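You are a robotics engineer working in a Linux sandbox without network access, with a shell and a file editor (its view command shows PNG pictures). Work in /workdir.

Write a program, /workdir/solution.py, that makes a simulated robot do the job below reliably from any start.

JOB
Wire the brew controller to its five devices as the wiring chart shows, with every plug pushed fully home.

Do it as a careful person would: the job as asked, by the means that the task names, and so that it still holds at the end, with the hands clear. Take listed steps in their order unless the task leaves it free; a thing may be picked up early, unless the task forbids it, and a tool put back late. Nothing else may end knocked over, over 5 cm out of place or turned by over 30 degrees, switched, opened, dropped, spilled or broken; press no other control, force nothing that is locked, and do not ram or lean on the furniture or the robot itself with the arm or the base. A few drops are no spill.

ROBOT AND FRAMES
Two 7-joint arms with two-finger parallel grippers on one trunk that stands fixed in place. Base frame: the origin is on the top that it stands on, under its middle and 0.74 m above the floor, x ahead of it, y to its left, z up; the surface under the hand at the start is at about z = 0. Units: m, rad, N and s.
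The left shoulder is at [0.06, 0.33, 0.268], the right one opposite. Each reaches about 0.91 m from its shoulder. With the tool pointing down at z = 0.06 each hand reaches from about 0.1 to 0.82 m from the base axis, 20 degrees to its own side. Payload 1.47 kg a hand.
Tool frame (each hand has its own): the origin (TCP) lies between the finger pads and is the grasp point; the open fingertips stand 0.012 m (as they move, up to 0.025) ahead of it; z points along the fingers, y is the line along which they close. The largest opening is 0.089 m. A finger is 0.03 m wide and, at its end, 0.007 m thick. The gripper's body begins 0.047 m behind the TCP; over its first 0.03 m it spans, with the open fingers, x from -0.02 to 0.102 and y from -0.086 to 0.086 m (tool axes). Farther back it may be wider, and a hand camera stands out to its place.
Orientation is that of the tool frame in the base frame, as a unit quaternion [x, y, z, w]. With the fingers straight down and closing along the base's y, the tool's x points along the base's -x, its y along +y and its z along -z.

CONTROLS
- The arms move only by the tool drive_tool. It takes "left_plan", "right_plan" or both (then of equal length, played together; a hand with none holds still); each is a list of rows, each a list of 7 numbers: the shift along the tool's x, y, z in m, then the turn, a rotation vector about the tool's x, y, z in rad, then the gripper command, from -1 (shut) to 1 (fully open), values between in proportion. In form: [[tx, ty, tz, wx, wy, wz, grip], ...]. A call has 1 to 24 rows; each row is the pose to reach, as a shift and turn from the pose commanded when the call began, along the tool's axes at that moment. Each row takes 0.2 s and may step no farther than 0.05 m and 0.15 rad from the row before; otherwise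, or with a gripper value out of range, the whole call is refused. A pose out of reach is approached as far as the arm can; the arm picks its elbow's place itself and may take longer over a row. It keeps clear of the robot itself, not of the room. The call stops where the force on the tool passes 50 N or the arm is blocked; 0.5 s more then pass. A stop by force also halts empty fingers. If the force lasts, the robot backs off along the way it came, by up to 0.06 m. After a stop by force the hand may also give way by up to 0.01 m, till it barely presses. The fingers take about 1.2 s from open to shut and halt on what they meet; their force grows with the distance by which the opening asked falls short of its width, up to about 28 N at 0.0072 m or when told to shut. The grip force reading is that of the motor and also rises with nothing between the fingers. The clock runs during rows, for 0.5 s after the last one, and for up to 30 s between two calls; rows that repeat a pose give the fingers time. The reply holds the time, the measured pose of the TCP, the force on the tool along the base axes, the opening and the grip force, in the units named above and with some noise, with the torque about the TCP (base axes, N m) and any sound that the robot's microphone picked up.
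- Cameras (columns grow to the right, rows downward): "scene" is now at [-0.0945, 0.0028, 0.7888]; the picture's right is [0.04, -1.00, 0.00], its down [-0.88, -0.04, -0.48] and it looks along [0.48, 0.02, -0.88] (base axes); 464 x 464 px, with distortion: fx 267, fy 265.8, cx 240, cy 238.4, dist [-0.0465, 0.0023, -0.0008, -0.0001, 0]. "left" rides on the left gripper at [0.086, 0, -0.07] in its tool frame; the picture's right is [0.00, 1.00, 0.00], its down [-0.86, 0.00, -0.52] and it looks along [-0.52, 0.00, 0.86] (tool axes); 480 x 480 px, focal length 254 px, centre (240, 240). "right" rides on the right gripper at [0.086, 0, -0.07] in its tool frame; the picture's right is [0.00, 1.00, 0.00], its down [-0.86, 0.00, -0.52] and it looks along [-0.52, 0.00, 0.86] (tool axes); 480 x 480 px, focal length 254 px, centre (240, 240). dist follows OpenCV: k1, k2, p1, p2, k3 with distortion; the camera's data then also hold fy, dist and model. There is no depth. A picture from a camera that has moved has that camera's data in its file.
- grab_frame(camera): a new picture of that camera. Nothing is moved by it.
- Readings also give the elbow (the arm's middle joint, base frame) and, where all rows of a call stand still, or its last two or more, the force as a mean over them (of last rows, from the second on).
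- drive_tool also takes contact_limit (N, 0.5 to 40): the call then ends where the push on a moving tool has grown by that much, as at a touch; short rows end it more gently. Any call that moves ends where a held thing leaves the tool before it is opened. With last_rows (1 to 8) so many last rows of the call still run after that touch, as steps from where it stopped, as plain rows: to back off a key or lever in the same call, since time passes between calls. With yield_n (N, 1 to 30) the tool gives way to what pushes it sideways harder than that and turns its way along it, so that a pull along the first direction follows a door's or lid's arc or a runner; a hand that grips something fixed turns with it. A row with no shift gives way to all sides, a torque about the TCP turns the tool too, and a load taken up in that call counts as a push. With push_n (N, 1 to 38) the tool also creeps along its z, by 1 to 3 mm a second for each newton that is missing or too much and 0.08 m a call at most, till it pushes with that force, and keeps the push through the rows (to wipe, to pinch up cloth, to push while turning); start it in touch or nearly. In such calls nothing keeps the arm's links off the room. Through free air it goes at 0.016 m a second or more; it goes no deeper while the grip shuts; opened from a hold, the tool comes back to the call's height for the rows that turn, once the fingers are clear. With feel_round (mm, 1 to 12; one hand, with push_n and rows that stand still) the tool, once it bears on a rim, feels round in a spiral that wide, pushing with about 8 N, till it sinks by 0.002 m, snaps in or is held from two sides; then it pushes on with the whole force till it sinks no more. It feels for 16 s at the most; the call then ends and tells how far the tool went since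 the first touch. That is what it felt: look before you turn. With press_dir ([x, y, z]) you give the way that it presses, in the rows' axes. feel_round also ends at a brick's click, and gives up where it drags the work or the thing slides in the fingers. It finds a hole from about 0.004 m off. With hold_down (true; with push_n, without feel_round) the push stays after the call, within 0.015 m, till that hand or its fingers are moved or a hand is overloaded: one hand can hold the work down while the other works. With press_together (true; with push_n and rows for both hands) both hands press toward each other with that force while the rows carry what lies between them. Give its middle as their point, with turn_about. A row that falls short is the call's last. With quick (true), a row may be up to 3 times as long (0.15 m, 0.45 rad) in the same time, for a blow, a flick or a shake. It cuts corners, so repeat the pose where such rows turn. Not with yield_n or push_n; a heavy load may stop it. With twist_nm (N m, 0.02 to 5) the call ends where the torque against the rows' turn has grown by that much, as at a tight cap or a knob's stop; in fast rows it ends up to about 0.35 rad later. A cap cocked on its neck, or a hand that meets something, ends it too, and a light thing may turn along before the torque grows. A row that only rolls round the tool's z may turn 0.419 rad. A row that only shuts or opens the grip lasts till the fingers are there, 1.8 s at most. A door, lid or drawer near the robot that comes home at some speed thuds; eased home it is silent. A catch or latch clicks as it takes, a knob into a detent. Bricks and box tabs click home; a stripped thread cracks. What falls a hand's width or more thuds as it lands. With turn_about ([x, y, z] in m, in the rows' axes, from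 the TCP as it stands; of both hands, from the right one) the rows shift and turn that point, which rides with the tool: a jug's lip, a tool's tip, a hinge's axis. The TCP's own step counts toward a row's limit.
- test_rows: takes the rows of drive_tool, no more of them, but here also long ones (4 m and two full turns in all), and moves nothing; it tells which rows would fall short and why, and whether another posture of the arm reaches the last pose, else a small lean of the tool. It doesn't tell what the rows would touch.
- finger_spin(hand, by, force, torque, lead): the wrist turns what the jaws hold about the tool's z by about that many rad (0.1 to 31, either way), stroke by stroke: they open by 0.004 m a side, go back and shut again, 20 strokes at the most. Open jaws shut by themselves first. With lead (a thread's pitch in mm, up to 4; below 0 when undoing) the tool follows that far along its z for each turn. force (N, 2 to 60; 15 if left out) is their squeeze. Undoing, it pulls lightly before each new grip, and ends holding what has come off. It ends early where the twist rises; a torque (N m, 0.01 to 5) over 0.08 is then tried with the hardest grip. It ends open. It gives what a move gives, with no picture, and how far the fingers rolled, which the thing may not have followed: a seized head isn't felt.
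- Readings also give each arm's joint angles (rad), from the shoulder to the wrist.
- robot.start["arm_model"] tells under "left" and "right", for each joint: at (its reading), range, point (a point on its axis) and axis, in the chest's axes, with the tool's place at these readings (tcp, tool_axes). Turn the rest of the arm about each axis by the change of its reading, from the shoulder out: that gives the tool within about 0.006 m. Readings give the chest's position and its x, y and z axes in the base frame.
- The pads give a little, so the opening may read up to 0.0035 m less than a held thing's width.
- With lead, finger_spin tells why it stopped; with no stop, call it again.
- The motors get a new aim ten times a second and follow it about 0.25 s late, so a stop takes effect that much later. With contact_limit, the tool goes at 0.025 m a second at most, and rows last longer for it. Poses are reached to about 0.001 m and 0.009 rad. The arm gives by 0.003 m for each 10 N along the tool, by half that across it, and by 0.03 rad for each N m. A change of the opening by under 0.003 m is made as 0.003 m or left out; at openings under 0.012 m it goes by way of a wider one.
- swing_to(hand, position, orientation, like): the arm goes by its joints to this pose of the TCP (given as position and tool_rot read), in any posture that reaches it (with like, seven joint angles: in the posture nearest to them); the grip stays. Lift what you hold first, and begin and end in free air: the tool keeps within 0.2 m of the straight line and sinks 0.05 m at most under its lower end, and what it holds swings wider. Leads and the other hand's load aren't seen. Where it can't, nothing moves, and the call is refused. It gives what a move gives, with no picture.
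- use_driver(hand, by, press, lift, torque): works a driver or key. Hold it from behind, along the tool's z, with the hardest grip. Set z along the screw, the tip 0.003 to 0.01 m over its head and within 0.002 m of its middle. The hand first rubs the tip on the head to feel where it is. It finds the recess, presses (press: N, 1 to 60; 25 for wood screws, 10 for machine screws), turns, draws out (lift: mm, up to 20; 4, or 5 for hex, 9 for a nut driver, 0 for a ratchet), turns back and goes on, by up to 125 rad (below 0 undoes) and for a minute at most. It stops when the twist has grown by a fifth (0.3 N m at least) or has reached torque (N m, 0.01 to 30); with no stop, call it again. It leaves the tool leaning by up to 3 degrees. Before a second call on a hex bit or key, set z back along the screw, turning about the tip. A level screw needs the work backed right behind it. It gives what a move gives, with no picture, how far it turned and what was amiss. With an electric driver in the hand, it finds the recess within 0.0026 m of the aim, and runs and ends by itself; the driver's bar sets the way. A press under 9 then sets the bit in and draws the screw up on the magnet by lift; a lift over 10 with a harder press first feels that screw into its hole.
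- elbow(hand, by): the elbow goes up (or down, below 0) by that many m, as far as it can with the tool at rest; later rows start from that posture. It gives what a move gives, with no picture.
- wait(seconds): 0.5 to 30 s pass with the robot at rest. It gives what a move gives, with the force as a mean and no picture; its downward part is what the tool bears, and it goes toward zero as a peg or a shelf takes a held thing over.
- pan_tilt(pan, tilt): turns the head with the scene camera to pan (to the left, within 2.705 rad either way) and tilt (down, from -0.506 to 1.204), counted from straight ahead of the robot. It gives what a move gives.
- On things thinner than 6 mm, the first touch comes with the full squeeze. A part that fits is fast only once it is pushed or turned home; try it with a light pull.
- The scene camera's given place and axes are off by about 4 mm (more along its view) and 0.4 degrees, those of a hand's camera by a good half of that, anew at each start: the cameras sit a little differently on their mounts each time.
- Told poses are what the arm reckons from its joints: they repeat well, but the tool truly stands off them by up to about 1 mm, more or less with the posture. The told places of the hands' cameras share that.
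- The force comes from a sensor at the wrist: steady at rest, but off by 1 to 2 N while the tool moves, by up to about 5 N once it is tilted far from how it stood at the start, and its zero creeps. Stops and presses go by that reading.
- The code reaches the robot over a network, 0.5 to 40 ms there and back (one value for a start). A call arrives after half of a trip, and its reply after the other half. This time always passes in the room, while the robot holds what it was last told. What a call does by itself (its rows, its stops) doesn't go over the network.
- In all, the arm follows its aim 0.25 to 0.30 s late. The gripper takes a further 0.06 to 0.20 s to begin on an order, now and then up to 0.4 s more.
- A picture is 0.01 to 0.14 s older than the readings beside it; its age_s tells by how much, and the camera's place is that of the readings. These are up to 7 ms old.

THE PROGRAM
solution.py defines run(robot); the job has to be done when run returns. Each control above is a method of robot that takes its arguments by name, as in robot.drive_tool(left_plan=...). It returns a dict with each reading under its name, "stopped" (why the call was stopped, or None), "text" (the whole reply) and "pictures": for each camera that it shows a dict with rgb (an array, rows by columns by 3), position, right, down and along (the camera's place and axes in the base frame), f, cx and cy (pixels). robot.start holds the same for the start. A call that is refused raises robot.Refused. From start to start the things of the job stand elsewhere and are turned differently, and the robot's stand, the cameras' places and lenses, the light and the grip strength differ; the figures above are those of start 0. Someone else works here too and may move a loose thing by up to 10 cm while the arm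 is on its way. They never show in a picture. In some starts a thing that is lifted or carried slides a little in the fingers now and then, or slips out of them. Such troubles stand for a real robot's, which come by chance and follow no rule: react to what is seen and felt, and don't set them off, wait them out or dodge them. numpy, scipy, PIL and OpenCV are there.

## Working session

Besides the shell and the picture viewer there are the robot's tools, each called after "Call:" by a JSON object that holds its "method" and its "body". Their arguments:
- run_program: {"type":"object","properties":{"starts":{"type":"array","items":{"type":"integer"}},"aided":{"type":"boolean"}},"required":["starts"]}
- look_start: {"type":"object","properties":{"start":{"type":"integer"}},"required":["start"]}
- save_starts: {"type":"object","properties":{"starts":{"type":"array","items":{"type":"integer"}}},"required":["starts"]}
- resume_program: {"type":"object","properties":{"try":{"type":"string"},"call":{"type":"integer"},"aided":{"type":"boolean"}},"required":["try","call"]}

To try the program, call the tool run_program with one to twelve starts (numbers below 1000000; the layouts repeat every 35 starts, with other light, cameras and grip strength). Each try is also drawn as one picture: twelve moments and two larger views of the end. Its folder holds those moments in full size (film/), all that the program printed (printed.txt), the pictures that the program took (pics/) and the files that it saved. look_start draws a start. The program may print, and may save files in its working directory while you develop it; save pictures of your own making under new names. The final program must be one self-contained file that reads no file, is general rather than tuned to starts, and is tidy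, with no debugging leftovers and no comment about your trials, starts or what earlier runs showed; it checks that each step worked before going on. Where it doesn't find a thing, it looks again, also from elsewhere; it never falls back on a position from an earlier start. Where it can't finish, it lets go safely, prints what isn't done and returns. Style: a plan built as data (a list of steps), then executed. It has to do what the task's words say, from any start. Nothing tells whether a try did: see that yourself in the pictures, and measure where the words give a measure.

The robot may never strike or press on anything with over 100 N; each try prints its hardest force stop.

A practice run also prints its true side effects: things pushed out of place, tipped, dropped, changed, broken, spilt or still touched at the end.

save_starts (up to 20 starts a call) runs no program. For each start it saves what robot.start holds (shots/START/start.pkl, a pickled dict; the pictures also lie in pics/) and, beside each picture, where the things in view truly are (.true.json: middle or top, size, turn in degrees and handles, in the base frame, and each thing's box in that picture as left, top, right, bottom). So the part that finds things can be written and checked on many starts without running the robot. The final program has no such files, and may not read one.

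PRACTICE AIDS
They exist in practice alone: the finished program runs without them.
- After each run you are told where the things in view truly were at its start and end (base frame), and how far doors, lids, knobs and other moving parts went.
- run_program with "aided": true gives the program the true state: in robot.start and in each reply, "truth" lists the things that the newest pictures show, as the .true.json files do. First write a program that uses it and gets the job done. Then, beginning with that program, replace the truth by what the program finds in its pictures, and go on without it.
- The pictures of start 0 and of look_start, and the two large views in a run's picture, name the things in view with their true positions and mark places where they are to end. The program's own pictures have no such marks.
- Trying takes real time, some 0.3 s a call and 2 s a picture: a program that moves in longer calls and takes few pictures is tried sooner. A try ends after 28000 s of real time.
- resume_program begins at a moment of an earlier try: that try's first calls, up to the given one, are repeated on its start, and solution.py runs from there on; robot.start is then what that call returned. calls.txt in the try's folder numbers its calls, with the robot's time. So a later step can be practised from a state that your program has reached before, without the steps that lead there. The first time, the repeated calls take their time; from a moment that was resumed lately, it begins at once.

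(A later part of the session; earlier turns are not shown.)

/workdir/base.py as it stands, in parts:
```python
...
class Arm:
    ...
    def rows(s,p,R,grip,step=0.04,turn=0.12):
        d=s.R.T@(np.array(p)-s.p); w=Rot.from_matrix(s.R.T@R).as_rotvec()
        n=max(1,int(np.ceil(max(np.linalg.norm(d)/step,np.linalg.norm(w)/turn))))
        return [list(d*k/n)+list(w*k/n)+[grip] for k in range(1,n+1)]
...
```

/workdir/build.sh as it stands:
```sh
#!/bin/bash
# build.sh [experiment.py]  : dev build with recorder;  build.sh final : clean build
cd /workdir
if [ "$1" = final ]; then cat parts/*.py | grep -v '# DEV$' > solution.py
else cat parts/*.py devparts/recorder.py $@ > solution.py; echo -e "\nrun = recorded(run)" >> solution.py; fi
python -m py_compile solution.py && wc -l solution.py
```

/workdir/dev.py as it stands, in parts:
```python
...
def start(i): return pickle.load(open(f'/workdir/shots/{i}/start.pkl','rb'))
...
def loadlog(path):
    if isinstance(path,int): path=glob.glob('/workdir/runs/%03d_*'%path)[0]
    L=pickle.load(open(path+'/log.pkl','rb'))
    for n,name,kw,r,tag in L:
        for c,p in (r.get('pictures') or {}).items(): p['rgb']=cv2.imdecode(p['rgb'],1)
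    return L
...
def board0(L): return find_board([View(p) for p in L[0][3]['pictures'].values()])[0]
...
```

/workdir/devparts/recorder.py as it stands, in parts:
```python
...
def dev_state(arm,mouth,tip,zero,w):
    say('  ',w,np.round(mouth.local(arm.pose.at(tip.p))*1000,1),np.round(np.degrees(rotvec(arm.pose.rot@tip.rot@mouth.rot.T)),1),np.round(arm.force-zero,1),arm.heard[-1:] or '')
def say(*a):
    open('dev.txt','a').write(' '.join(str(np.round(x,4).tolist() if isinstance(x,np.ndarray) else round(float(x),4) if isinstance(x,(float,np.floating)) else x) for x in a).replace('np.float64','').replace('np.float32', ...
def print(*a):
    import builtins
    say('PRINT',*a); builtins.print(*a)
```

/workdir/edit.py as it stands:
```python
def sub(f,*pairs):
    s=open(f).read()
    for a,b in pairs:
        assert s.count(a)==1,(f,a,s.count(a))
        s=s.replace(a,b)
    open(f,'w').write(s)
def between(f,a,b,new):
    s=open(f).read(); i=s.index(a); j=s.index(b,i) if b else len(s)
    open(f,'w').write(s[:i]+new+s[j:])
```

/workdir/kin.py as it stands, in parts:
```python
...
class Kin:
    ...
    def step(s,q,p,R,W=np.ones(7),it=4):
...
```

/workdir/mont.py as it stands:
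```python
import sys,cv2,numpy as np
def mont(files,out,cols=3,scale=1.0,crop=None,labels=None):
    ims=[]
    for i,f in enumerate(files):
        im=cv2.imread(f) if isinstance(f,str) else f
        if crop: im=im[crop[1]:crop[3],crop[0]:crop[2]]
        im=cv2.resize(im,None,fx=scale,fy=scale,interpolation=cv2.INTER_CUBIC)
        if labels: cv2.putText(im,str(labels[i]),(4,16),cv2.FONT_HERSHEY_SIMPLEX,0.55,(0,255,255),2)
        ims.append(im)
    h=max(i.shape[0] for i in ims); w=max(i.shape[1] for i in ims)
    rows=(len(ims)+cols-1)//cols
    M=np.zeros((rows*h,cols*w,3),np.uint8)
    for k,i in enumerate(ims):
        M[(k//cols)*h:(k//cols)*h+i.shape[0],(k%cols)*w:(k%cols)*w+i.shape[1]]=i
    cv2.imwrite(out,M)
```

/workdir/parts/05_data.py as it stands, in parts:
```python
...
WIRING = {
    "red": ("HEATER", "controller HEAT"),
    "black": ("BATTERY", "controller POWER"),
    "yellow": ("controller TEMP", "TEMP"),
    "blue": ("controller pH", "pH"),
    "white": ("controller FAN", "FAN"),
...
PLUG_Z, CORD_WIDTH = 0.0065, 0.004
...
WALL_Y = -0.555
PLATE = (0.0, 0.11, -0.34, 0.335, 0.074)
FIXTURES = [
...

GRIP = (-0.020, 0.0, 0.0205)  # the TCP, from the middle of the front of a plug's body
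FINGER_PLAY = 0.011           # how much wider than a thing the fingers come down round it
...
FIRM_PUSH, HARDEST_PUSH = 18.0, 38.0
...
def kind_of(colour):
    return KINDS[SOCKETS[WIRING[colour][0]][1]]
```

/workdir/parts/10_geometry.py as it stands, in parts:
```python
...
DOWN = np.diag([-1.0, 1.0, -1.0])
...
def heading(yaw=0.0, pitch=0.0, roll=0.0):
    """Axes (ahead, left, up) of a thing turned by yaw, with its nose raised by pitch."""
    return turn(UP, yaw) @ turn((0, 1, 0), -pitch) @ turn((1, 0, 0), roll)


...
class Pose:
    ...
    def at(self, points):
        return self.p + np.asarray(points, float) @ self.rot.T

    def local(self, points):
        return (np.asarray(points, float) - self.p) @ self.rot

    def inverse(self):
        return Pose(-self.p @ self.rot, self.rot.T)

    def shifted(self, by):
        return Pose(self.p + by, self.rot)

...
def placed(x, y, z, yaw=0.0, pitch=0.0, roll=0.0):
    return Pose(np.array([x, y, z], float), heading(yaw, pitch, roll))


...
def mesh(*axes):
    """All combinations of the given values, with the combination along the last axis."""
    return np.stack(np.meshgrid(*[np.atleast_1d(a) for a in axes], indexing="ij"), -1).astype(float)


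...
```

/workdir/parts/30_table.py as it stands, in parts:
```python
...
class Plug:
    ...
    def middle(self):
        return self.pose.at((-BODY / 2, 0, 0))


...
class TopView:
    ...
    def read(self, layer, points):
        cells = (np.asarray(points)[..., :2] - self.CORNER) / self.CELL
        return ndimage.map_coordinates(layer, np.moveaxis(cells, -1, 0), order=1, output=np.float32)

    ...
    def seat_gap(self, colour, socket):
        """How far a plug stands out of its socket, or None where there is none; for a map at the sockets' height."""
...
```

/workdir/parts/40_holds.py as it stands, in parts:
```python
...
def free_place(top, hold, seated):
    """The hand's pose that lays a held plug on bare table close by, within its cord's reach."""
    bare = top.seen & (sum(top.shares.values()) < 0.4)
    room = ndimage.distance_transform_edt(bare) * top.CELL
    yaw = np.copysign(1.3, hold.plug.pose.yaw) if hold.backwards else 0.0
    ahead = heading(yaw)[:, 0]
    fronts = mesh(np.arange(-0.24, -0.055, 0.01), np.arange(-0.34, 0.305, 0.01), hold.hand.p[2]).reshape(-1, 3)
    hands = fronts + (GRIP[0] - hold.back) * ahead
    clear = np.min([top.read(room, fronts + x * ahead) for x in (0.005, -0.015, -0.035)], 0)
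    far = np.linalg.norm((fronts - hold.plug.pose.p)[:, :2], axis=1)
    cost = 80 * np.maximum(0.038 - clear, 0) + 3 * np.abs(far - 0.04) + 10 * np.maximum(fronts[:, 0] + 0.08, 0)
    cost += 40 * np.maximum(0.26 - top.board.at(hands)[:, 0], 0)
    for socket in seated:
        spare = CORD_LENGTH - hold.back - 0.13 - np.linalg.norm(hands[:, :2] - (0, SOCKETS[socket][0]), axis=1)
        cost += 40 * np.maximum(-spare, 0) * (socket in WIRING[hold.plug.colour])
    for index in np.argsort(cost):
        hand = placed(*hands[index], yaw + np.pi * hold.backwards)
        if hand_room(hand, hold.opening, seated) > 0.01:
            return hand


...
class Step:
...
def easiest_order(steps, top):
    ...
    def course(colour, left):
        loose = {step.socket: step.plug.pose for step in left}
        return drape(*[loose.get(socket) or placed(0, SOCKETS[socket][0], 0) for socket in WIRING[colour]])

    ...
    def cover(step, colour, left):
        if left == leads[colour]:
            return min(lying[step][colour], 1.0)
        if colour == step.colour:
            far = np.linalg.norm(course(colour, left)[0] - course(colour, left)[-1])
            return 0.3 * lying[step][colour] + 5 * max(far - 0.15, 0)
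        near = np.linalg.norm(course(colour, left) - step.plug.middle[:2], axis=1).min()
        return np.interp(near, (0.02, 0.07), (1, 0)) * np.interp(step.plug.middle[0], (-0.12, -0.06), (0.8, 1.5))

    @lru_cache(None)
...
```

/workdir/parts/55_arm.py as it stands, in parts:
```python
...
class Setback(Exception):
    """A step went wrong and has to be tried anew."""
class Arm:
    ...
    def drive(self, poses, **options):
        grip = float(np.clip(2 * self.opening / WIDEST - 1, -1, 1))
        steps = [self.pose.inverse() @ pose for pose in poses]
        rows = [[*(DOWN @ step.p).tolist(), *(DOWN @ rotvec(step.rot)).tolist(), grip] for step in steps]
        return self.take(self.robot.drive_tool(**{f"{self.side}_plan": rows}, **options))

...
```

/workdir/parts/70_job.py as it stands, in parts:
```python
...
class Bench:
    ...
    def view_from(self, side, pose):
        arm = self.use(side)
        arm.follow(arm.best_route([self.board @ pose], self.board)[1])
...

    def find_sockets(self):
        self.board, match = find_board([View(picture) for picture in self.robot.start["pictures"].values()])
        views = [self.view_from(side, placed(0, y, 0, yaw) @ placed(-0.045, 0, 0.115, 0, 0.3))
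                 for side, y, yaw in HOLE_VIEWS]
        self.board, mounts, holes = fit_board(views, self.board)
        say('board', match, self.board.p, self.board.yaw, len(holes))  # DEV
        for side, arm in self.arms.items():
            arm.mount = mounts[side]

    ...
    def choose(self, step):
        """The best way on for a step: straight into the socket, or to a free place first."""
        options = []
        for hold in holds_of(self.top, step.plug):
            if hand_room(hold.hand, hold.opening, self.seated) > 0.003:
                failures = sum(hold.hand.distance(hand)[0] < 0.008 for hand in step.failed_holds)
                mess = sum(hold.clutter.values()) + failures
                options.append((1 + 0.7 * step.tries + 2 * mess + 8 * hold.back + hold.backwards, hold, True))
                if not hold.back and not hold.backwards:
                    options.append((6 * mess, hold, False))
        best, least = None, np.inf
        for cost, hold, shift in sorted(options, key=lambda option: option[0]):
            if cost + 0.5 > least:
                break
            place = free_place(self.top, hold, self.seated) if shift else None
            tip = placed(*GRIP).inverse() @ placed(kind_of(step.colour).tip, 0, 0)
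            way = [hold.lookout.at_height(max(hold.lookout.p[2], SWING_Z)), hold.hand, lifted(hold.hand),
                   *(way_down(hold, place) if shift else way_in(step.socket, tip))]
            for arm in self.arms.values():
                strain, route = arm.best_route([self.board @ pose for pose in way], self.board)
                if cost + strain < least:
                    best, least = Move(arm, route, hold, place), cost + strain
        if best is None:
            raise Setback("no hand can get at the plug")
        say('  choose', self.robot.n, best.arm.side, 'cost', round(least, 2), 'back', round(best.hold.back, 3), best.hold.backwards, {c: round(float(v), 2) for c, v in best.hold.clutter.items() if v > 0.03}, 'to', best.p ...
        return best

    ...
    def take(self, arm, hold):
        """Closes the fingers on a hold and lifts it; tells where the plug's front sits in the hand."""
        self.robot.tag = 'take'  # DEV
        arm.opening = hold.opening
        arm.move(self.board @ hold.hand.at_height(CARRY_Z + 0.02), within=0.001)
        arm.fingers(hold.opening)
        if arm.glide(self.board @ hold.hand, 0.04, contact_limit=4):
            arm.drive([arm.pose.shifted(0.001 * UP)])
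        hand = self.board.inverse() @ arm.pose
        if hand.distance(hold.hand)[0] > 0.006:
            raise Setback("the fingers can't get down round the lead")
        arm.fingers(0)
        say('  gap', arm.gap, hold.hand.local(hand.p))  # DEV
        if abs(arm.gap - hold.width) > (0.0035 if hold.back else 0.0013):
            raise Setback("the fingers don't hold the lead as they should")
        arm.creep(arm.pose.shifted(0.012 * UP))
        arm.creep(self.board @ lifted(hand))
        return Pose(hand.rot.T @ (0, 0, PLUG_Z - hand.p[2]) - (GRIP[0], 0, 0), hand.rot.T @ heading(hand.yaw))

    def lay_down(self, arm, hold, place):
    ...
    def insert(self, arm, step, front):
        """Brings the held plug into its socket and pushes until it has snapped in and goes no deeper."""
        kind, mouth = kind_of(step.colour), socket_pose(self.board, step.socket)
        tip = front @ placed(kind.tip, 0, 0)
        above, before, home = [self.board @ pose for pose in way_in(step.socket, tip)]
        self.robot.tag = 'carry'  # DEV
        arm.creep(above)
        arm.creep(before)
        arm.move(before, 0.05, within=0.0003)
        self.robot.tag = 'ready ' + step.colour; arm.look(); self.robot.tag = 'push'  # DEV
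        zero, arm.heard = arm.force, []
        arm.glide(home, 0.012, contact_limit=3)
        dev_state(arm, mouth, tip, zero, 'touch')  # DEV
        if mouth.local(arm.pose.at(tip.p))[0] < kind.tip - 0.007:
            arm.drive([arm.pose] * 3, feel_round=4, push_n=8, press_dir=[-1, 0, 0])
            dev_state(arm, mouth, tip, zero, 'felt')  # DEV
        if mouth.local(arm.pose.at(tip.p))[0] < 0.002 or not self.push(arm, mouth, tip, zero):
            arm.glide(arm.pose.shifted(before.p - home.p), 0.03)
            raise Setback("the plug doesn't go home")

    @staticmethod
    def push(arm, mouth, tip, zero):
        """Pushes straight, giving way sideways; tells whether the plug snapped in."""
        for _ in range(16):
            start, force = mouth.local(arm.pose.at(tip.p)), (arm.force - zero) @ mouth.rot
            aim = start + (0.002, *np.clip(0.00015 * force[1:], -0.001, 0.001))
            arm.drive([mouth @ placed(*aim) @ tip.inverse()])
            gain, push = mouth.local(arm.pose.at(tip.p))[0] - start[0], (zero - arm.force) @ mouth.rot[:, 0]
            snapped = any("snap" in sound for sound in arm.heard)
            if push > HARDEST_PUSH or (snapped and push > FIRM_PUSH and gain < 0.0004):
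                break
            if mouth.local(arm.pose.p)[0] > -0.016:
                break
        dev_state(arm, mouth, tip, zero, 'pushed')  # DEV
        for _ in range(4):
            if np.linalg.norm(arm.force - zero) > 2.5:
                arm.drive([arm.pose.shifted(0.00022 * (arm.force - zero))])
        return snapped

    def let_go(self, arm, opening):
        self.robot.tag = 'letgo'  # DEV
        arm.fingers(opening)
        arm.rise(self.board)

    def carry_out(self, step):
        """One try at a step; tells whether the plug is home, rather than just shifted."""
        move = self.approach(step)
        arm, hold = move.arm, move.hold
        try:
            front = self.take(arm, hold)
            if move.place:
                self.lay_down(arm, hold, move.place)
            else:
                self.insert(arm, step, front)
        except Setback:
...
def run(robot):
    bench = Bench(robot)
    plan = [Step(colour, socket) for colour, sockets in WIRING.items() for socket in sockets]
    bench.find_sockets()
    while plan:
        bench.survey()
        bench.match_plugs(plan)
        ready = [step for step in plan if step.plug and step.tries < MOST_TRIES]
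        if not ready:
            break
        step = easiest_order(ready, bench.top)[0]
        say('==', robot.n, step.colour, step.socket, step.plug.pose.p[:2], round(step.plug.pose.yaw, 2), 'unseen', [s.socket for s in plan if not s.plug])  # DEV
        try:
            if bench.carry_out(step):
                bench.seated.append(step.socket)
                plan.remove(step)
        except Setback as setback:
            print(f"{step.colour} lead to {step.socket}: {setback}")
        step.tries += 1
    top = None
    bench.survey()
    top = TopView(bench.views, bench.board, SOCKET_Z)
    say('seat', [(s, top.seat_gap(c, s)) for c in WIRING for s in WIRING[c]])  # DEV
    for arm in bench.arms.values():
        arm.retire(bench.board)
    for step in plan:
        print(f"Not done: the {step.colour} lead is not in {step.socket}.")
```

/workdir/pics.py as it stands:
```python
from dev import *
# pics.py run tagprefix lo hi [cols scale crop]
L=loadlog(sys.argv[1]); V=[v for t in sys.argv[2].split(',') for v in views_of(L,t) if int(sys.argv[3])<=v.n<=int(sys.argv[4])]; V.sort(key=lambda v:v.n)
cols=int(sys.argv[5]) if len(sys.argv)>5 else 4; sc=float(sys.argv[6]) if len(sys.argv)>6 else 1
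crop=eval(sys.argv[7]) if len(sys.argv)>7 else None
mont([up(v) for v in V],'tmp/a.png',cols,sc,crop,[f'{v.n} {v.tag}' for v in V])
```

View /workdir/tmp/a.png

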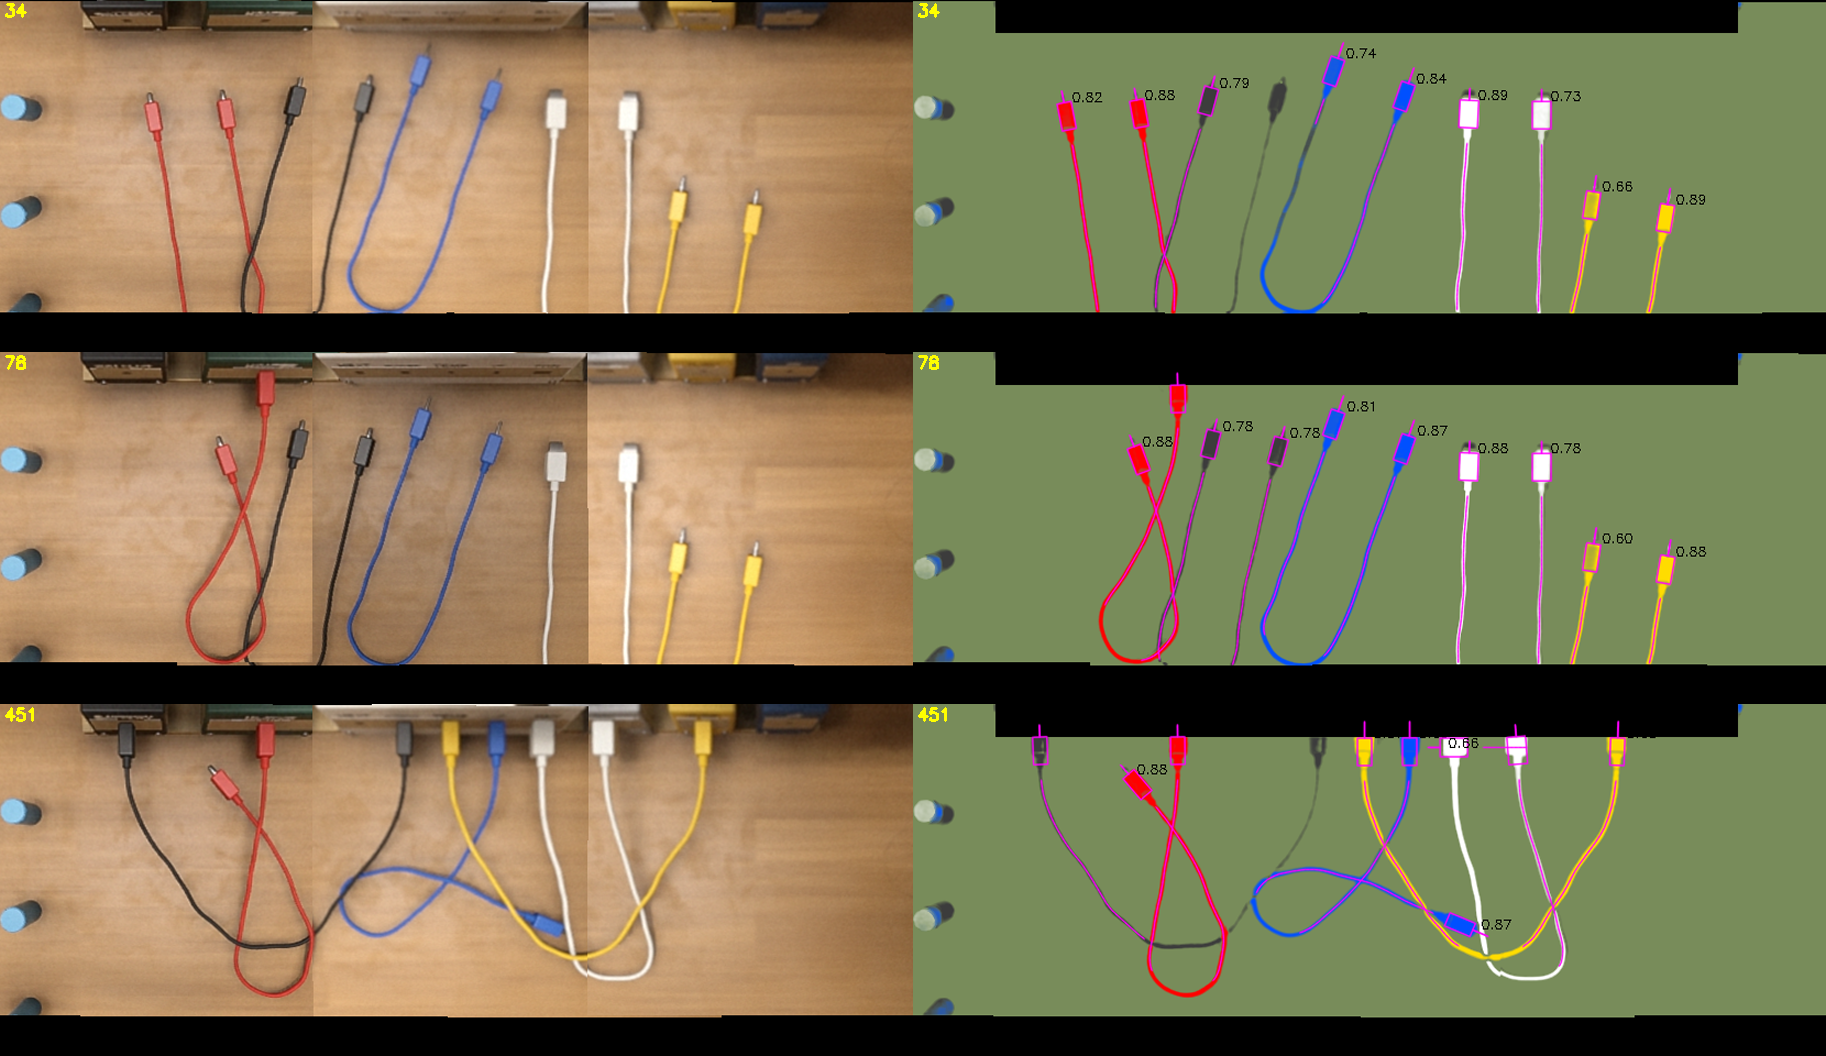

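```bash
cd /workdir && python - <<'E'
from edit import *
sub('parts/05_data.py',('GRIP = (-0.020, 0.0, 0.0205)','GRIP = (-0.020, 0.0, 0.0215)'),('-0.34, 0.335, 0.074)','-0.34, 0.335, 0.073)'))
sub('parts/40_holds.py',
('''    bare = top.seen & (sum(top.shares.values()) < 0.4)
    room = ndimage.distance_transform_edt(bare) * top.CELL
''','''    others = sum(layer for colour, layer in top.shares.items() if colour != hold.plug.colour)
    along = np.vstack([hold.plug.pose.at(mesh(np.arange(-0.035, 0.015, 0.004), 0, 0)[:, 0, 0])[:, :2],
                       hold.plug.cord[:25]])
    moving = np.ones(top.SIZE, np.uint8)
    for row, column in ((along - top.CORNER) / top.CELL).astype(int):
        cv2.circle(moving, (column, row), 12, 0, -1)
    others[top.read(others, top.cells) < 0] = 0
    bare = top.seen & (others + top.shares[hold.plug.colour] * moving < 0.4)
    room = ndimage.distance_transform_edt(bare) * top.CELL
'''),
("    others[top.read(others, top.cells) < 0] = 0\n",""),
('''    cost = 80 * np.maximum(0.038 - clear, 0) + 3 * np.abs(far - 0.04) + 10 * np.maximum(fronts[:, 0] + 0.08, 0)
''','''    cost = 80 * np.maximum(0.032 - clear, 0) + 5 * np.abs(far - 0.035) + 8 * np.maximum(fronts[:, 0] + 0.06, 0)
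'''),
('np.arange(-0.24, -0.055, 0.01), np.arange(-0.34, 0.305, 0.01)','np.arange(-0.22, -0.044, 0.005), np.arange(-0.34, 0.315, 0.005)'),
('''        if colour == step.colour:
            far = np.linalg.norm(course(colour, left)[0] - course(colour, left)[-1])
            return 0.3 * lying[step][colour] + 5 * max(far - 0.15, 0)
        near = np.linalg.norm(course(colour, left) - step.plug.middle[:2], axis=1).min()
        return np.interp(near, (0.02, 0.07), (1, 0)) * np.interp(step.plug.middle[0], (-0.12, -0.06), (0.8, 1.5))
''','''        cord, drag = course(colour, left), 0.0
        if colour == step.colour:
            drag = 5 * max(np.linalg.norm(cord[0] - cord[-1]) - 0.15, 0)
            cord = cord[15:] if step.socket == WIRING[colour][0] else cord[:-15]
        near = np.interp(np.linalg.norm(cord - step.plug.middle[:2], axis=1).min(), (0.02, 0.06), (1, 0))
        return drag + near * np.interp(step.plug.middle[0], (-0.12, -0.06), (0.8, 1.5))
'''))
sub('parts/70_job.py',
('self.seated) > 0.003:','self.seated) > 0.002:'),
('''        if abs(arm.gap - hold.width) > (0.0035 if hold.back else 0.0013):
            raise Setback("the fingers don't hold the lead as they should")
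''','''        least, most = (0.002, 0.0105) if hold.back else (0.0117, 0.019)
        if not least < arm.gap < most:
            raise Setback("the fingers don't hold the lead as they should")
'''),
('''        return Pose(hand.rot.T @ (0, 0, PLUG_Z - hand.p[2]) - (GRIP[0], 0, 0), hand.rot.T @ heading(hand.yaw))
''','''        height = PLUG_Z if kind_of(hold.plug.colour).flat else arm.gap / 2
        return Pose(hand.rot.T @ (0, 0, height - hand.p[2]) - (GRIP[0], 0, 0), hand.rot.T @ heading(hand.yaw))
'''),
("        zero, arm.heard = arm.force, []\n","        zero, arm.heard = (arm.force, arm.torque), []\n"),
('''        views = [self.view_from(side, placed(0, y, 0, yaw)''','''        self.robot.tag = 'holes'  # DEV
        views = [self.view_from(side, placed(0, y, 0, yaw)'''),
("                plan.remove(step)\n","                plan.remove(step)\n                say('SEATED', robot.n, bench.seated)  # DEV\n"),
("say('seat', [(s, top.seat_gap(c, s)) for c in WIRING for s in WIRING[c]])","say('seat', *[(c[:3], *[v and round(float(v), 4) for v in top.seat_gap(c, s)]) for c in WIRING for s in WIRING[c]])"),
)
between('parts/70_job.py','    @staticmethod\n    def push(','    def let_go(','''    @staticmethod
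    def push(arm, mouth, tip, zero):
        """Pushes on, giving way sideways and to a plug that sits tilted; tells whether the plug snapped in."""
        def load():
            force, torque = (arm.force - zero[0]) @ mouth.rot, (arm.torque - zero[1]) @ mouth.rot
            return force, torque + np.cross(mouth.local(arm.pose.p) - (0.003, 0, 0), force)

        pivot, tilt, snapped = tip @ placed(-0.008, 0, 0), 0.0, False
        for _ in range(20):
            start, (force, moment) = mouth.local(arm.pose.at(pivot.p)), load()
            if abs(moment[1]) > 0.1 and not snapped:
                tilt = np.clip(tilt - np.copysign(0.04, moment[1]), -0.08, 0.32)
            aim = start + (0.002, *np.clip(0.00015 * force[1:], -0.001, 0.001))
            arm.drive([mouth @ placed(*aim, 0, tilt) @ pivot.inverse()])
            gain, push = mouth.local(arm.pose.at(pivot.p))[0] - start[0], -load()[0][0]
            snapped = any("snap" in sound for sound in arm.heard)
            if push > HARDEST_PUSH or (snapped and push > FIRM_PUSH and gain < 0.0004):
                break
            if mouth.local(arm.pose.p)[0] > -0.016:
                break
        dev_state(arm, mouth, tip, zero, 'pushed')  # DEV
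        for _ in range(4):
            if np.linalg.norm(arm.force - zero[0]) > 2.5:
                arm.drive([arm.pose.shifted(0.00022 * (arm.force - zero[0]))])
        return snapped

''')
sub('devparts/recorder.py',('np.round(arm.force-zero,1)','np.round(arm.force-zero[0],1)'))
E
./build.sh
cat > brief.py <<'E'
import sys,re,glob
for path in sorted(glob.glob('/workdir/runs/%03d_*'%int(sys.argv[1])),key=lambda p:int(p.split('start')[1])):
    if len(sys.argv)>2 and path.split('start')[1] not in sys.argv[2:]: continue
    print('#####',path.split('/')[-1]); cur=None; rows=[]
    for l in open(path+'/dev.txt'):
        l=l.rstrip()
        if l.startswith('=='): cur={'head':l[3:].replace('controller ','c').replace(' unseen []',''),'n':0,'odd':[]}; rows.append(cur)
        elif l.startswith('SEATED'): pass
        elif cur is None or l.startswith('seat') or not l.startswith(('  ','PRINT')): rows.append({'head':l[:400],'odd':['.']})
        elif l.startswith('  choose'):
            cur['n']+=1; cur['choose']=l.split(None,2)[2]
        elif l.startswith('  seen'):
            e=eval(l[l.index('['):l.index(']')+1]); a=int(l.split()[-1])
            if max(map(abs,e))>2.9 or abs(a)>5: cur['odd'].append(l.strip())
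        elif l.startswith('  gap'):
            g=float(l.split()[1]); cur['gap']=g
            if g>0.008 and abs(g-(0.017 if 'white' in cur['head'] else 0.013))>0.0006 or g<0.002: cur['odd'].append('gap %g'%g)
        elif l.startswith('   pushed'):
            p,r,f=[eval(x) for x in re.findall(r'\[[-0-9., ]+\]',l)]; tip=15 if ('blue' in cur['head'] or 'yellow' in cur['head']) else 11
            if abs(p[0]-tip)>2.5 or abs(p[2])>2.2 or abs(r[1])>3 or f[0]<-27 or 'snap' not in l: cur['odd']+= [cur.get('touch',''),cur.get('felt',''),l.strip()]
        elif l.startswith('   touch'): cur['touch']=l.strip().split('] ')[0]+']'
        elif l.startswith('   felt'): cur['felt']=l.strip().split('] ')[0]+']'
        elif l.startswith('PRINT'): cur['odd'].append(l[6:].split(': ',1)[-1][:200] if 'Not done' not in l else l[6:])
        else: cur['odd'].append(l.strip()[:200])
    ok=0
    for r in rows:
        c=r.get('choose','')
        if r['odd'] or 'to None' not in c or r['n']!=2 or 'unseen' in r['head']: print(r['head'],'|',c.replace(' False','').replace("'",''),'| n%d'%r['n'] if r.get('n',2)!=2 else '',' '.join(r['odd']))
        else: ok+=1
    print('plain',ok)
E
```

```text
1180 solution.py
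```

Call:
{"method": "run_program", "body": {"starts": [1,2,4,8], "aided": true}}

```text
start 1: the program ran to its end; ended at 1353 s after 878 calls; force stops 0; side effects: none; picture: runs/015_start1/film.png
truly, at the start (base frame, m): red lead middle [0.321, 0.371, 0.003]; red plug middle [0.453, 0.389, 0.007], turned -97.0 degrees; red plug middle [0.445, 0.321, 0.007], turned -97.0 degrees; black lead middle [0.348, 0.117, 0.004]; black plug middle [0.444, 0.212, 0.007], turned -62.0 degrees; black plug middle [0.475, 0.151, 0.007], turned -61.0 degrees; blue lead middle [0.335, 0.083, 0.005]; blue plug middle [0.472, 0.075, 0.007], turned -109.0 degrees; blue plug middle [0.447, 0.013, 0.007], turned -103.0 degrees; white lead middle [0.277, -0.03, 0.003]; white plug middle [0.41, -0.032, 0.007], turned -106.0 degrees; white plug middle [0.391, -0.098, 0.007], turned -106.0 degrees; yellow lead middle [0.235, -0.116, 0.003]; yellow plug middle [0.366, -0.146, 0.007], turned -117.0 degrees; yellow plug middle [0.335, -0.207, 0.007], turned -117.0 degrees; airlock bell middle [0.355, 0.435, 0.019], turned -90.0 degrees
truly, at the end (base frame, m): red lead middle [0.392, 0.15, 0.021]; red plug middle [0.502, 0.228, 0.042], turned -89.0 degrees; red plug middle [0.502, 0.124, 0.042], turned -91.0 degrees; black lead middle [0.436, 0.154, 0.03]; black plug middle [0.501, 0.339, 0.042], turned -87.0 degrees; black plug middle [0.501, 0.087, 0.042], turned -89.0 degrees; blue lead middle [0.435, -0.072, 0.035]; blue plug middle [0.408, -0.001, 0.022], turned 73.0 degrees; blue plug middle [0.504, -0.251, 0.042], turned -91.0 degrees; white lead middle [0.377, -0.058, 0.016]; white plug middle [0.501, -0.024, 0.042], turned -90.0 degrees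; white plug middle [0.501, -0.102, 0.041], turned -91.0 degrees; yellow lead middle [0.387, -0.067, 0.02]; yellow plug middle [0.504, 0.05, 0.042], turned -90.0 degrees; yellow plug middle [0.504, -0.182, 0.042], turned -90.0 degrees; airlock bell middle [0.355, 0.435, 0.019], turned -90.0 degrees
blue lead to controller pH: stopped in row 4 (right hand): the force on the tool changed by as much as was asked; the commanded pose now lies on the row's line, as far along as the tool got
yellow lead to controller TEMP: the plug is no longer where it was seen
yellow lead to controller TEMP: the plug is no longer where it was seen
yellow lead to controller TEMP: the plug is no longer where it was seen
yellow lead to controller TEMP: the plug is no longer where it was seen
yellow lead to controller TEMP: the plug is no longer where it was seen
yellow lead to controller TEMP: the plug is no longer where it was seen
blue lead to controller pH: the plug is no longer where it was seen
blue lead to controller pH: the plug is no longer where it was seen
blue lead to controller pH: the plug is no longer where it was seen
blue lead to controller pH: the plug is no longer where it was seen
blue lead to controller pH: the plug is no longer where it was seen
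blue lead to controller pH: the plug is no longer where it was seen
Not done: the blue lead is not in controller pH.

start 2: the program ran to its end; ended at 1441 s after 843 calls; force stops 0; side effects: none; picture: runs/015_start2/film.png
truly, at the start (base frame, m): red lead middle [0.215, 0.213, 0.003]; red plug middle [0.347, 0.226, 0.007], turned -99.0 degrees; red plug middle [0.336, 0.159, 0.007], turned -99.0 degrees; black lead middle [0.229, -0.066, 0.004]; black plug middle [0.336, 0.019, 0.007], turned -63.0 degrees; black plug middle [0.355, -0.045, 0.007], turned -69.0 degrees; blue lead middle [0.346, 0.0, 0.003]; blue plug middle [0.472, 0.049, 0.007], turned -83.0 degrees; blue plug middle [0.48, -0.019, 0.007], turned -84.0 degrees; white lead middle [0.303, -0.126, 0.004]; white plug middle [0.425, -0.156, 0.007], turned -126.0 degrees; white plug middle [0.403, -0.221, 0.007], turned -119.0 degrees; yellow lead middle [0.339, -0.182, 0.003]; yellow plug middle [0.467, -0.225, 0.007], turned -123.0 degrees; yellow plug middle [0.43, -0.282, 0.007], turned -123.0 degrees; airlock bell middle [0.355, 0.335, 0.019], turned -90.0 degrees
truly, at the end (base frame, m): red lead middle [0.376, 0.073, 0.02]; red plug middle [0.502, 0.128, 0.042], turned -90.0 degrees; red plug middle [0.502, 0.024, 0.042], turned -90.0 degrees; black lead middle [0.39, 0.114, 0.02]; black plug middle [0.502, 0.24, 0.042], turned -90.0 degrees; black plug middle [0.502, -0.013, 0.042], turned -90.0 degrees; blue lead middle [0.427, -0.22, 0.031]; blue plug middle [0.504, -0.087, 0.042], turned -89.0 degrees; blue plug middle [0.504, -0.352, 0.042], turned -90.0 degrees; white lead middle [0.377, -0.158, 0.017]; white plug middle [0.501, -0.124, 0.042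], turned -90.0 degrees; white plug middle [0.501, -0.202, 0.042], turned -90.0 degrees; yellow lead middle [0.391, -0.158, 0.026]; yellow plug middle [0.504, -0.05, 0.042], turned 90.0 degrees; yellow plug middle [0.504, -0.282, 0.042], turned -90.0 degrees; stick thermometer middle [0.455, 0.55, 0.067], turned -90.0 degrees
yellow lead to controller TEMP: the plug doesn't go home
yellow lead to controller TEMP: the plug doesn't go home
yellow lead to controller TEMP: the plug doesn't go home

start 4: the program ran to its end; ended at 726 s after 509 calls; force stops 0; side effects: none; picture: runs/015_start4/film.png
truly, at the start (base frame, m): red lead middle [0.262, 0.257, 0.003]; red plug middle [0.391, 0.287, 0.007], turned -92.0 degrees; red plug middle [0.389, 0.219, 0.007], turned -92.0 degrees; black lead middle [0.211, 0.136, 0.003]; black plug middle [0.337, 0.095, 0.007], turned -123.0 degrees; black plug middle [0.3, 0.038, 0.007], turned -123.0 degrees; blue lead middle [0.24, -0.012, 0.003]; blue plug middle [0.376, 0.024, 0.007], turned -101.0 degrees; blue plug middle [0.363, -0.043, 0.007], turned -101.0 degrees; white lead middle [0.271, -0.157, 0.007]; white plug middle [0.396, -0.119, 0.007], turned -90.0 degrees; white plug middle [0.396, -0.187, 0.007], turned -91.0 degrees; yellow lead middle [0.173, -0.185, 0.003]; yellow plug middle [0.307, -0.195, 0.007], turned -109.0 degrees; yellow plug middle [0.285, -0.259, 0.007], turned -109.0 degrees; wiring chart middle [0.626, 0.012, 0.133], turned -89.0 degrees
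truly, at the end (base frame, m): red lead middle [0.289, 0.065, 0.024]; red plug middle [0.402, 0.128, 0.042], turned -90.0 degrees; red plug middle [0.402, 0.024, 0.042], turned -90.0 degrees; black lead middle [0.25, 0.019, 0.011]; black plug middle [0.341, 0.095, 0.007], turned -92.0 degrees; black plug middle [0.402, -0.013, 0.042], turned -90.0 degrees; blue lead middle [0.291, -0.214, 0.025]; blue plug middle [0.404, -0.087, 0.042], turned -90.0 degrees; blue plug middle [0.404, -0.352, 0.042], turned -91.0 degrees; white lead middle [0.254, -0.155, 0.012]; white plug middle [0.401, -0.124, 0.042], turned -90.0 degrees; white plug middle [0.35, -0.184, 0.007], turned -83.0 degrees; yellow lead middle [0.29, -0.178, 0.023]; yellow plug middle [0.404, -0.05, 0.042], turned -90.0 degrees; yellow plug middle [0.404, -0.282, 0.042], turned -90.0 degrees; stick thermometer middle [0.355, 0.55, 0.067], turned -90.0 degrees
white lead to controller FAN: stopped in row 1 (right hand): the force on the tool changed by as much as was asked; the commanded pose now lies on the row's line, as far along as the tool got
white lead to FAN: stopped in row 1 (right hand): the force on the tool changed by as much as was asked; the commanded pose now lies on the row's line, as far along as the tool got
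Not done: the black lead is not in BATTERY.
Not done: the white lead is not in FAN.

start 8: the program ran to its end; ended at 600 s after 414 calls; force stops 1, the hardest at 62 N; side effects: black lead is still touched; picture: runs/015_start8/film.png
truly, at the start (base frame, m): red lead middle [0.252, 0.285, 0.003]; red plug middle [0.364, 0.357, 0.007], turned -72.0 degrees; red plug middle [0.385, 0.292, 0.007], turned -72.0 degrees; black lead middle [0.293, 0.096, 0.003]; black plug middle [0.38, 0.197, 0.007], turned -56.0 degrees; black plug middle [0.418, 0.14, 0.007], turned -56.0 degrees; blue lead middle [0.35, -0.078, 0.003]; blue plug middle [0.44, 0.023, 0.007], turned -57.0 degrees; blue plug middle [0.478, -0.034, 0.007], turned -57.0 degrees; white lead middle [0.225, 0.0, 0.003]; white plug middle [0.36, 0.016, 0.007], turned -92.0 degrees; white plug middle [0.346, -0.019, 0.007], turned -89.0 degrees; yellow lead middle [0.227, -0.12, 0.004]; yellow plug middle [0.359, -0.153, 0.007], turned -118.0 degrees; yellow plug middle [0.325, -0.211, 0.007], turned -120.0 degrees; wiring chart middle [0.731, 0.05, 0.133], turned -90.0 degrees
truly, at the end (base frame, m): red lead middle [0.4, 0.223, 0.088]; red plug middle [0.502, 0.228, 0.042], turned -90.0 degrees; red plug middle [0.371, 0.327, 0.014], turned -95.0 degrees; black lead middle [0.419, 0.248, 0.103]; blue lead middle [0.382, -0.043, 0.011]; blue plug middle [0.504, 0.013, 0.042], turned -90.0 degrees; blue plug middle [0.495, -0.008, 0.007], turned -51.0 degrees; white lead middle [0.241, 0.082, 0.003]; white plug middle [0.363, 0.022, 0.007], turned -126.0 degrees; white plug middle [0.348, 0.059, 0.007], turned -85.0 degrees; yellow lead middle [0.387, -0.066, 0.022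]; yellow plug middle [0.504, 0.05, 0.042], turned -90.0 degrees; yellow plug middle [0.504, -0.182, 0.042], turned -90.0 degrees; airlock bell middle [0.355, 0.435, 0.019], turned -90.0 degrees; airlock bell middle [0.265, 0.435, 0.019], turned -90.0 degrees; airlock lid middle [0.355, 0.512, 0.011], turned -90.0 degrees
white lead to FAN: the fingers can't get down round the lead
Traceback (most recent call last):
  File "solution.py", line 1161, in run
    try: fn(R)
         ~~^^^
  File "solution.py", line 1109, in run
    bench.survey()
    ~~~~~~~~~~~~^^
  File "solution.py", line 933, in survey
    self.views = [self.view_from(side, placed(-0.03, y, 0.24, 0, -0.25)) for side, y in stations]
                  ~~~~~~~~~~~~~~^^^^^^^^^^^^^^^^^^^^^^^^^^^^^^^^^^^^^^^^
  File "solution.py", line 914, in view_from
    arm.follow(arm.best_route([self.board @ pose], self.board)[1])
    ~~~~~~~~~~^^^^^^^^^^^^^^^^^^^^^^^^^^^^^^^^^^^^^^^^^^^^^^^^^^^^
  File "solution.py", line 844, in follow
    self.swing(q)
    ~~~~~~~~~~^^^
  File "solution.py", line 816, in swing
    raise Setback("the arm met something in a swing")
<run_path>.Setback: the arm met something in a swing
```

```bash
cd /workdir && python brief.py 15 4 8 | cut -c1-260; python maps.py runs/015_start4 p all
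```

```text
##### 015_start4
board 0.6439 [0.4142, -0.0506, -0.0] -0.0008 15 |   .
34 white cFAN [-0.0058, -0.0698] -0.02 unseen ['TEMP'] | right cost 0.17 back 0.0 {} to None  stopped in row 1 (right hand): the force on the tool changed by as much as was asked; the commanded pose now lies on the row's line, as far along as the tool got
57 red HEATER [-0.0107, 0.3354] -0.02 unseen ['TEMP'] | left cost 0.51 back 0.0 {} to None  
98 white FAN [-0.0045, -0.1357] 0.01 unseen ['TEMP'] | right cost 0.51 back 0.0 {black: 0.08} to None  stopped in row 1 (right hand): the force on the tool changed by as much as was asked; the commanded pose now lies on the row's line, as far along as the tool
120 blue pH [-0.0425, 0.005] -0.18 unseen ['TEMP'] | right cost 0.82 back 0.0 {red: 0.03} to None  
175 white cFAN [-0.0066, -0.071] -0.0 unseen ['TEMP'] | right cost 1.95 back 0.023 {} to [-0.088, -0.1]  
202 black cPOWER [-0.1051, 0.0819] -0.56 unseen ['TEMP'] | left cost 0.14 back 0.0 {} to None  
244 red cHEAT [-0.0138, 0.2706] 0.33 unseen ['TEMP'] | left cost 0.18 back 0.0 {} to None  
289 white cFAN [-0.046, -0.103] -0.07 unseen ['BATTERY', 'cTEMP', 'TEMP'] | right cost 0.08 back 0.0 {} to None  
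333 yellow TEMP [-0.1203, -0.2122] -0.33 unseen ['BATTERY'] | right cost 1.24 back 0.0 {white: 0.11} to None  
378 blue cpH [-0.0789, -0.0208] 0.75 unseen ['BATTERY'] | left cost 0.16 back 0.0 {} to None  touch [1.5, -0.2, 0.2] felt [6.1, 0.6, 1.9] pushed [14.9, 0.7, 2.4] [0.2, -6.9, 0.1] [-20.0, 2.2, 2.0] ['heard: snap']
426 yellow cTEMP [-0.0975, -0.1482] -0.5 unseen ['BATTERY'] | right cost 1.07 back 0.0 {blue: 0.15} to None  
471 white FAN [-0.0053, -0.1362] 0.02 unseen ['BATTERY'] | right cost 1.94 back 0.023 {} to [-0.103, -0.135]  Not done: the black lead is not in BATTERY. Not done: the white lead is not in FAN.
seat ('red', -0.0005, 0.8404) ('red', -0.0005, 0.8568) ('bla', None, (0.0)) ('bla', -0.0005, 0.6562) ('yel', 0.0005, 0.7423) ('yel', -0.0015, 0.7748) ('blu', 0.0005, 0.8665) ('blu', 0.0005, 0.884) ('whi', 0.0005, 0.9479) ('whi', None, (0.0)) |   .
plain 0
##### 015_start8
board 0.712 [0.5142, 0.0507, -0.0] 0.0024 15 |   .
222 blue pH [-0.028, -0.0766] 0.71 | left cost 1.62 back 0.023 {red: 0.16} to [-0.103, -0.09]  
295 white FAN [-0.1575, -0.069] -0.0 unseen ['pH'] | left cost 1.57 back 0.055 {} to [-0.23, 0.01]  seen white 0.76 err [1.6, 3.6, -0.5] 4
373 white FAN [-0.143, -0.0351] -0.64 | right cost 1.02 back 0.0 {white: 0.14} to None  the fingers can't get down round the lead
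395 red cHEAT [-0.1219, 0.2583] 0.69 unseen ['pH'] | left cost 3.68 back 0.0 {black: 1.24} to [-0.175, 0.27]  Traceback (most recent call last): File "solution.py", line 1161, in run try: fn(R) ~~^^^ File "solution.py", line 1109, in run bench.survey() ~~~~~~~
<run_path>.Setback: the arm met something in a swing |   .
 |   .
plain 6
```

View /workdir/tmp/a.png

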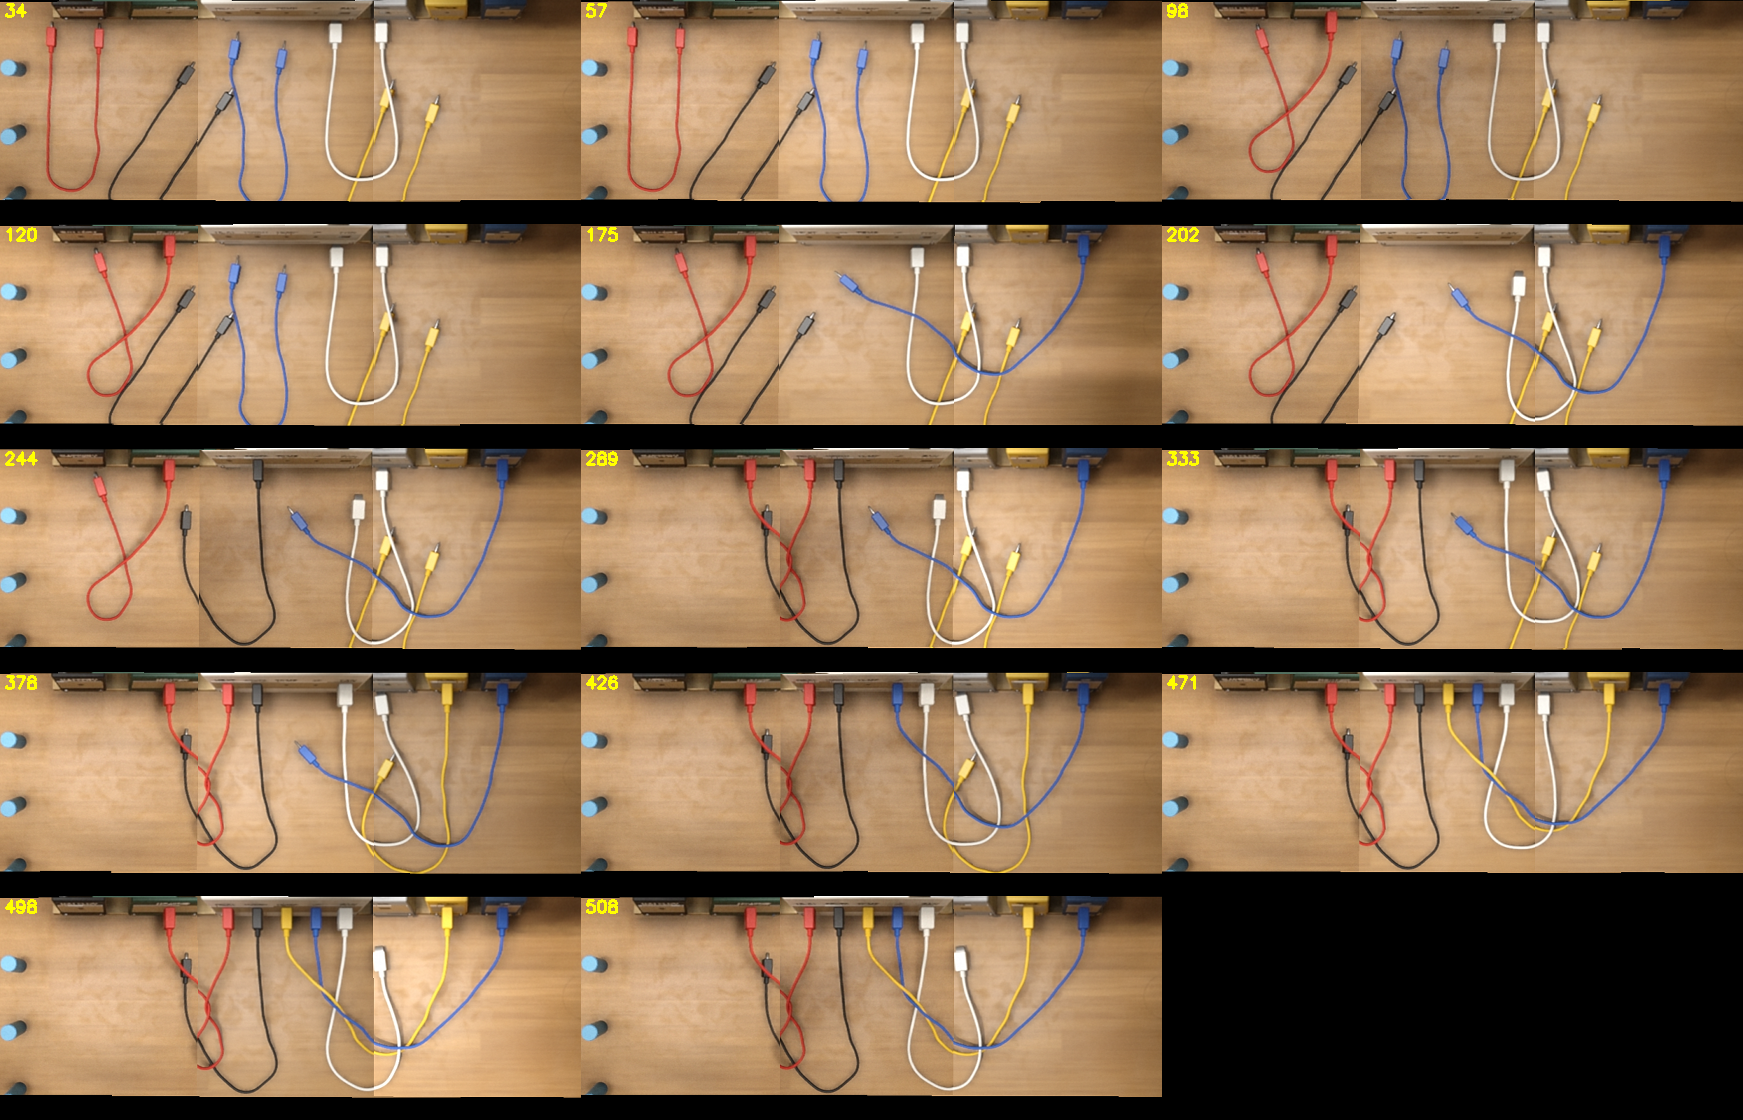

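```bash
cd /workdir && python maps.py runs/015_start8 p all; cp tmp/a.png tmp/b.png; python pics.py runs/015_start8 close,survey 370 420 4 0.9; tail -22 runs/015_start8/calls.txt | cut -c1-150; cat > calls.py <<'E'
from dev import *
L=loadlog(sys.argv[1]); b=board0(L); s='left'
for n,name,kw,r,tag in L:
    if int(sys.argv[2])<=n<=int(sys.argv[3]) and 'left_position' in r:
        s=kw.get('hand') or ('left' if 'left_plan' in kw else 'right')
        P=Pose(np.array(r[s+'_position']),Rotation.from_quat(r[s+'_tool_rot']).as_matrix()@DOWN)
        print(n,tag,name[:5],s[0],np.round(b.local(P.p),3),'yaw %.2f'%P.yaw,np.round(r[s+'_ft_force'],1),r[s+'_finger_gap'],(r['stopped'] or '')[:110],[l for l in r['text'].splitlines() if 'heard' in l] or '')
E
python calls.py runs/015_start8 395 420
```

```text
393 567.0 s swing_to
394 567.7 s drive_tool
395 567.7 s grab_frame
396 570.9 s swing_to
397 572.9 s swing_to
398 574.0 s drive_tool
399 574.9 s drive_tool
400 574.9 s grab_frame
401 576.3 s drive_tool
402 577.1 s drive_tool
403 577.8 s drive_tool
404 578.7 s drive_tool
405 582.8 s drive_tool
406 584.4 s drive_tool
407 585.4 s drive_tool
408 588.0 s drive_tool
409 590.0 s drive_tool
410 593.0 s drive_tool
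411 594.1 s drive_tool
412 597.0 s drive_tool
413 598.4 s drive_tool
414 599.5 s swing_to
396 survey swing l [-0.085  0.28   0.18 ] yaw 0.37 [-0.1  0.3  0. ] 0.0221  
397 survey swing l [-0.135  0.246  0.18 ] yaw 0.70 [-0.3  0.1  0.6] 0.0221  
398 survey drive l [-0.135  0.246  0.135] yaw 0.69 [-0.4  0.   0.3] 0.0249  
399 survey drive l [-0.135  0.246  0.136] yaw 0.69 [-0.3 -0.1  0.5] 0.0249  
401 take drive l [-0.134  0.246  0.109] yaw 0.72 [-0.4  0.3  0.5] 0.0249  
402 take drive l [-0.136  0.245  0.11 ] yaw 0.71 [-0.2  0.   0.2] 0.0249  
403 take drive l [-0.135  0.246  0.11 ] yaw 0.72 [-0.1 -0.1  0.4] 0.0249  
404 take drive l [-0.135  0.246  0.11 ] yaw 0.72 [-0.1  0.2  0.3] 0.0249  
405 take drive l [-0.135  0.245  0.028] yaw 0.72 [-0.1 -0.1  0.5] 0.0249  
406 take drive l [-0.135  0.245  0.028] yaw 0.72 [0.  0.2 0.2] 0.0132  
407 take drive l [-0.134  0.245  0.04 ] yaw 0.72 [-0.3  0.1  0.3] 0.0132  
408 take drive l [-0.149  0.246  0.09 ] yaw 0.72 [ 0.1  0.3 -0.3] 0.0132  
409 lay drive l [-0.163  0.263  0.09 ] yaw 0.23 [ 1.8  0.6 -0.9] 0.0129 stopped in row 7 (left hand): the force on the tool changed by as much as was asked; the commanded pose now li 
410 lay drive l [-0.163  0.263  0.03 ] yaw 0.23 [ 0.3 -0.2  0.2] 0.0129  
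411 letgo drive l [-0.163  0.263  0.03 ] yaw 0.23 [0.1 0.  0.2] 0.0221  
412 letgo drive l [-0.163  0.263  0.09 ] yaw 0.23 [ 0.7  0.  -0.3] 0.0221  
413 letgo drive l [-0.155  0.266  0.173] yaw 0.24 [ 36.3   5.5 -30.5] 0.0224  
414 survey swing l [-0.138  0.281  0.185] yaw 0.28 [ 16.5  -8.  -17.6] 0.0297 stopped (left hand): the force on the tool passed its limit at 62 N (the readings are from after the stop); th 
```

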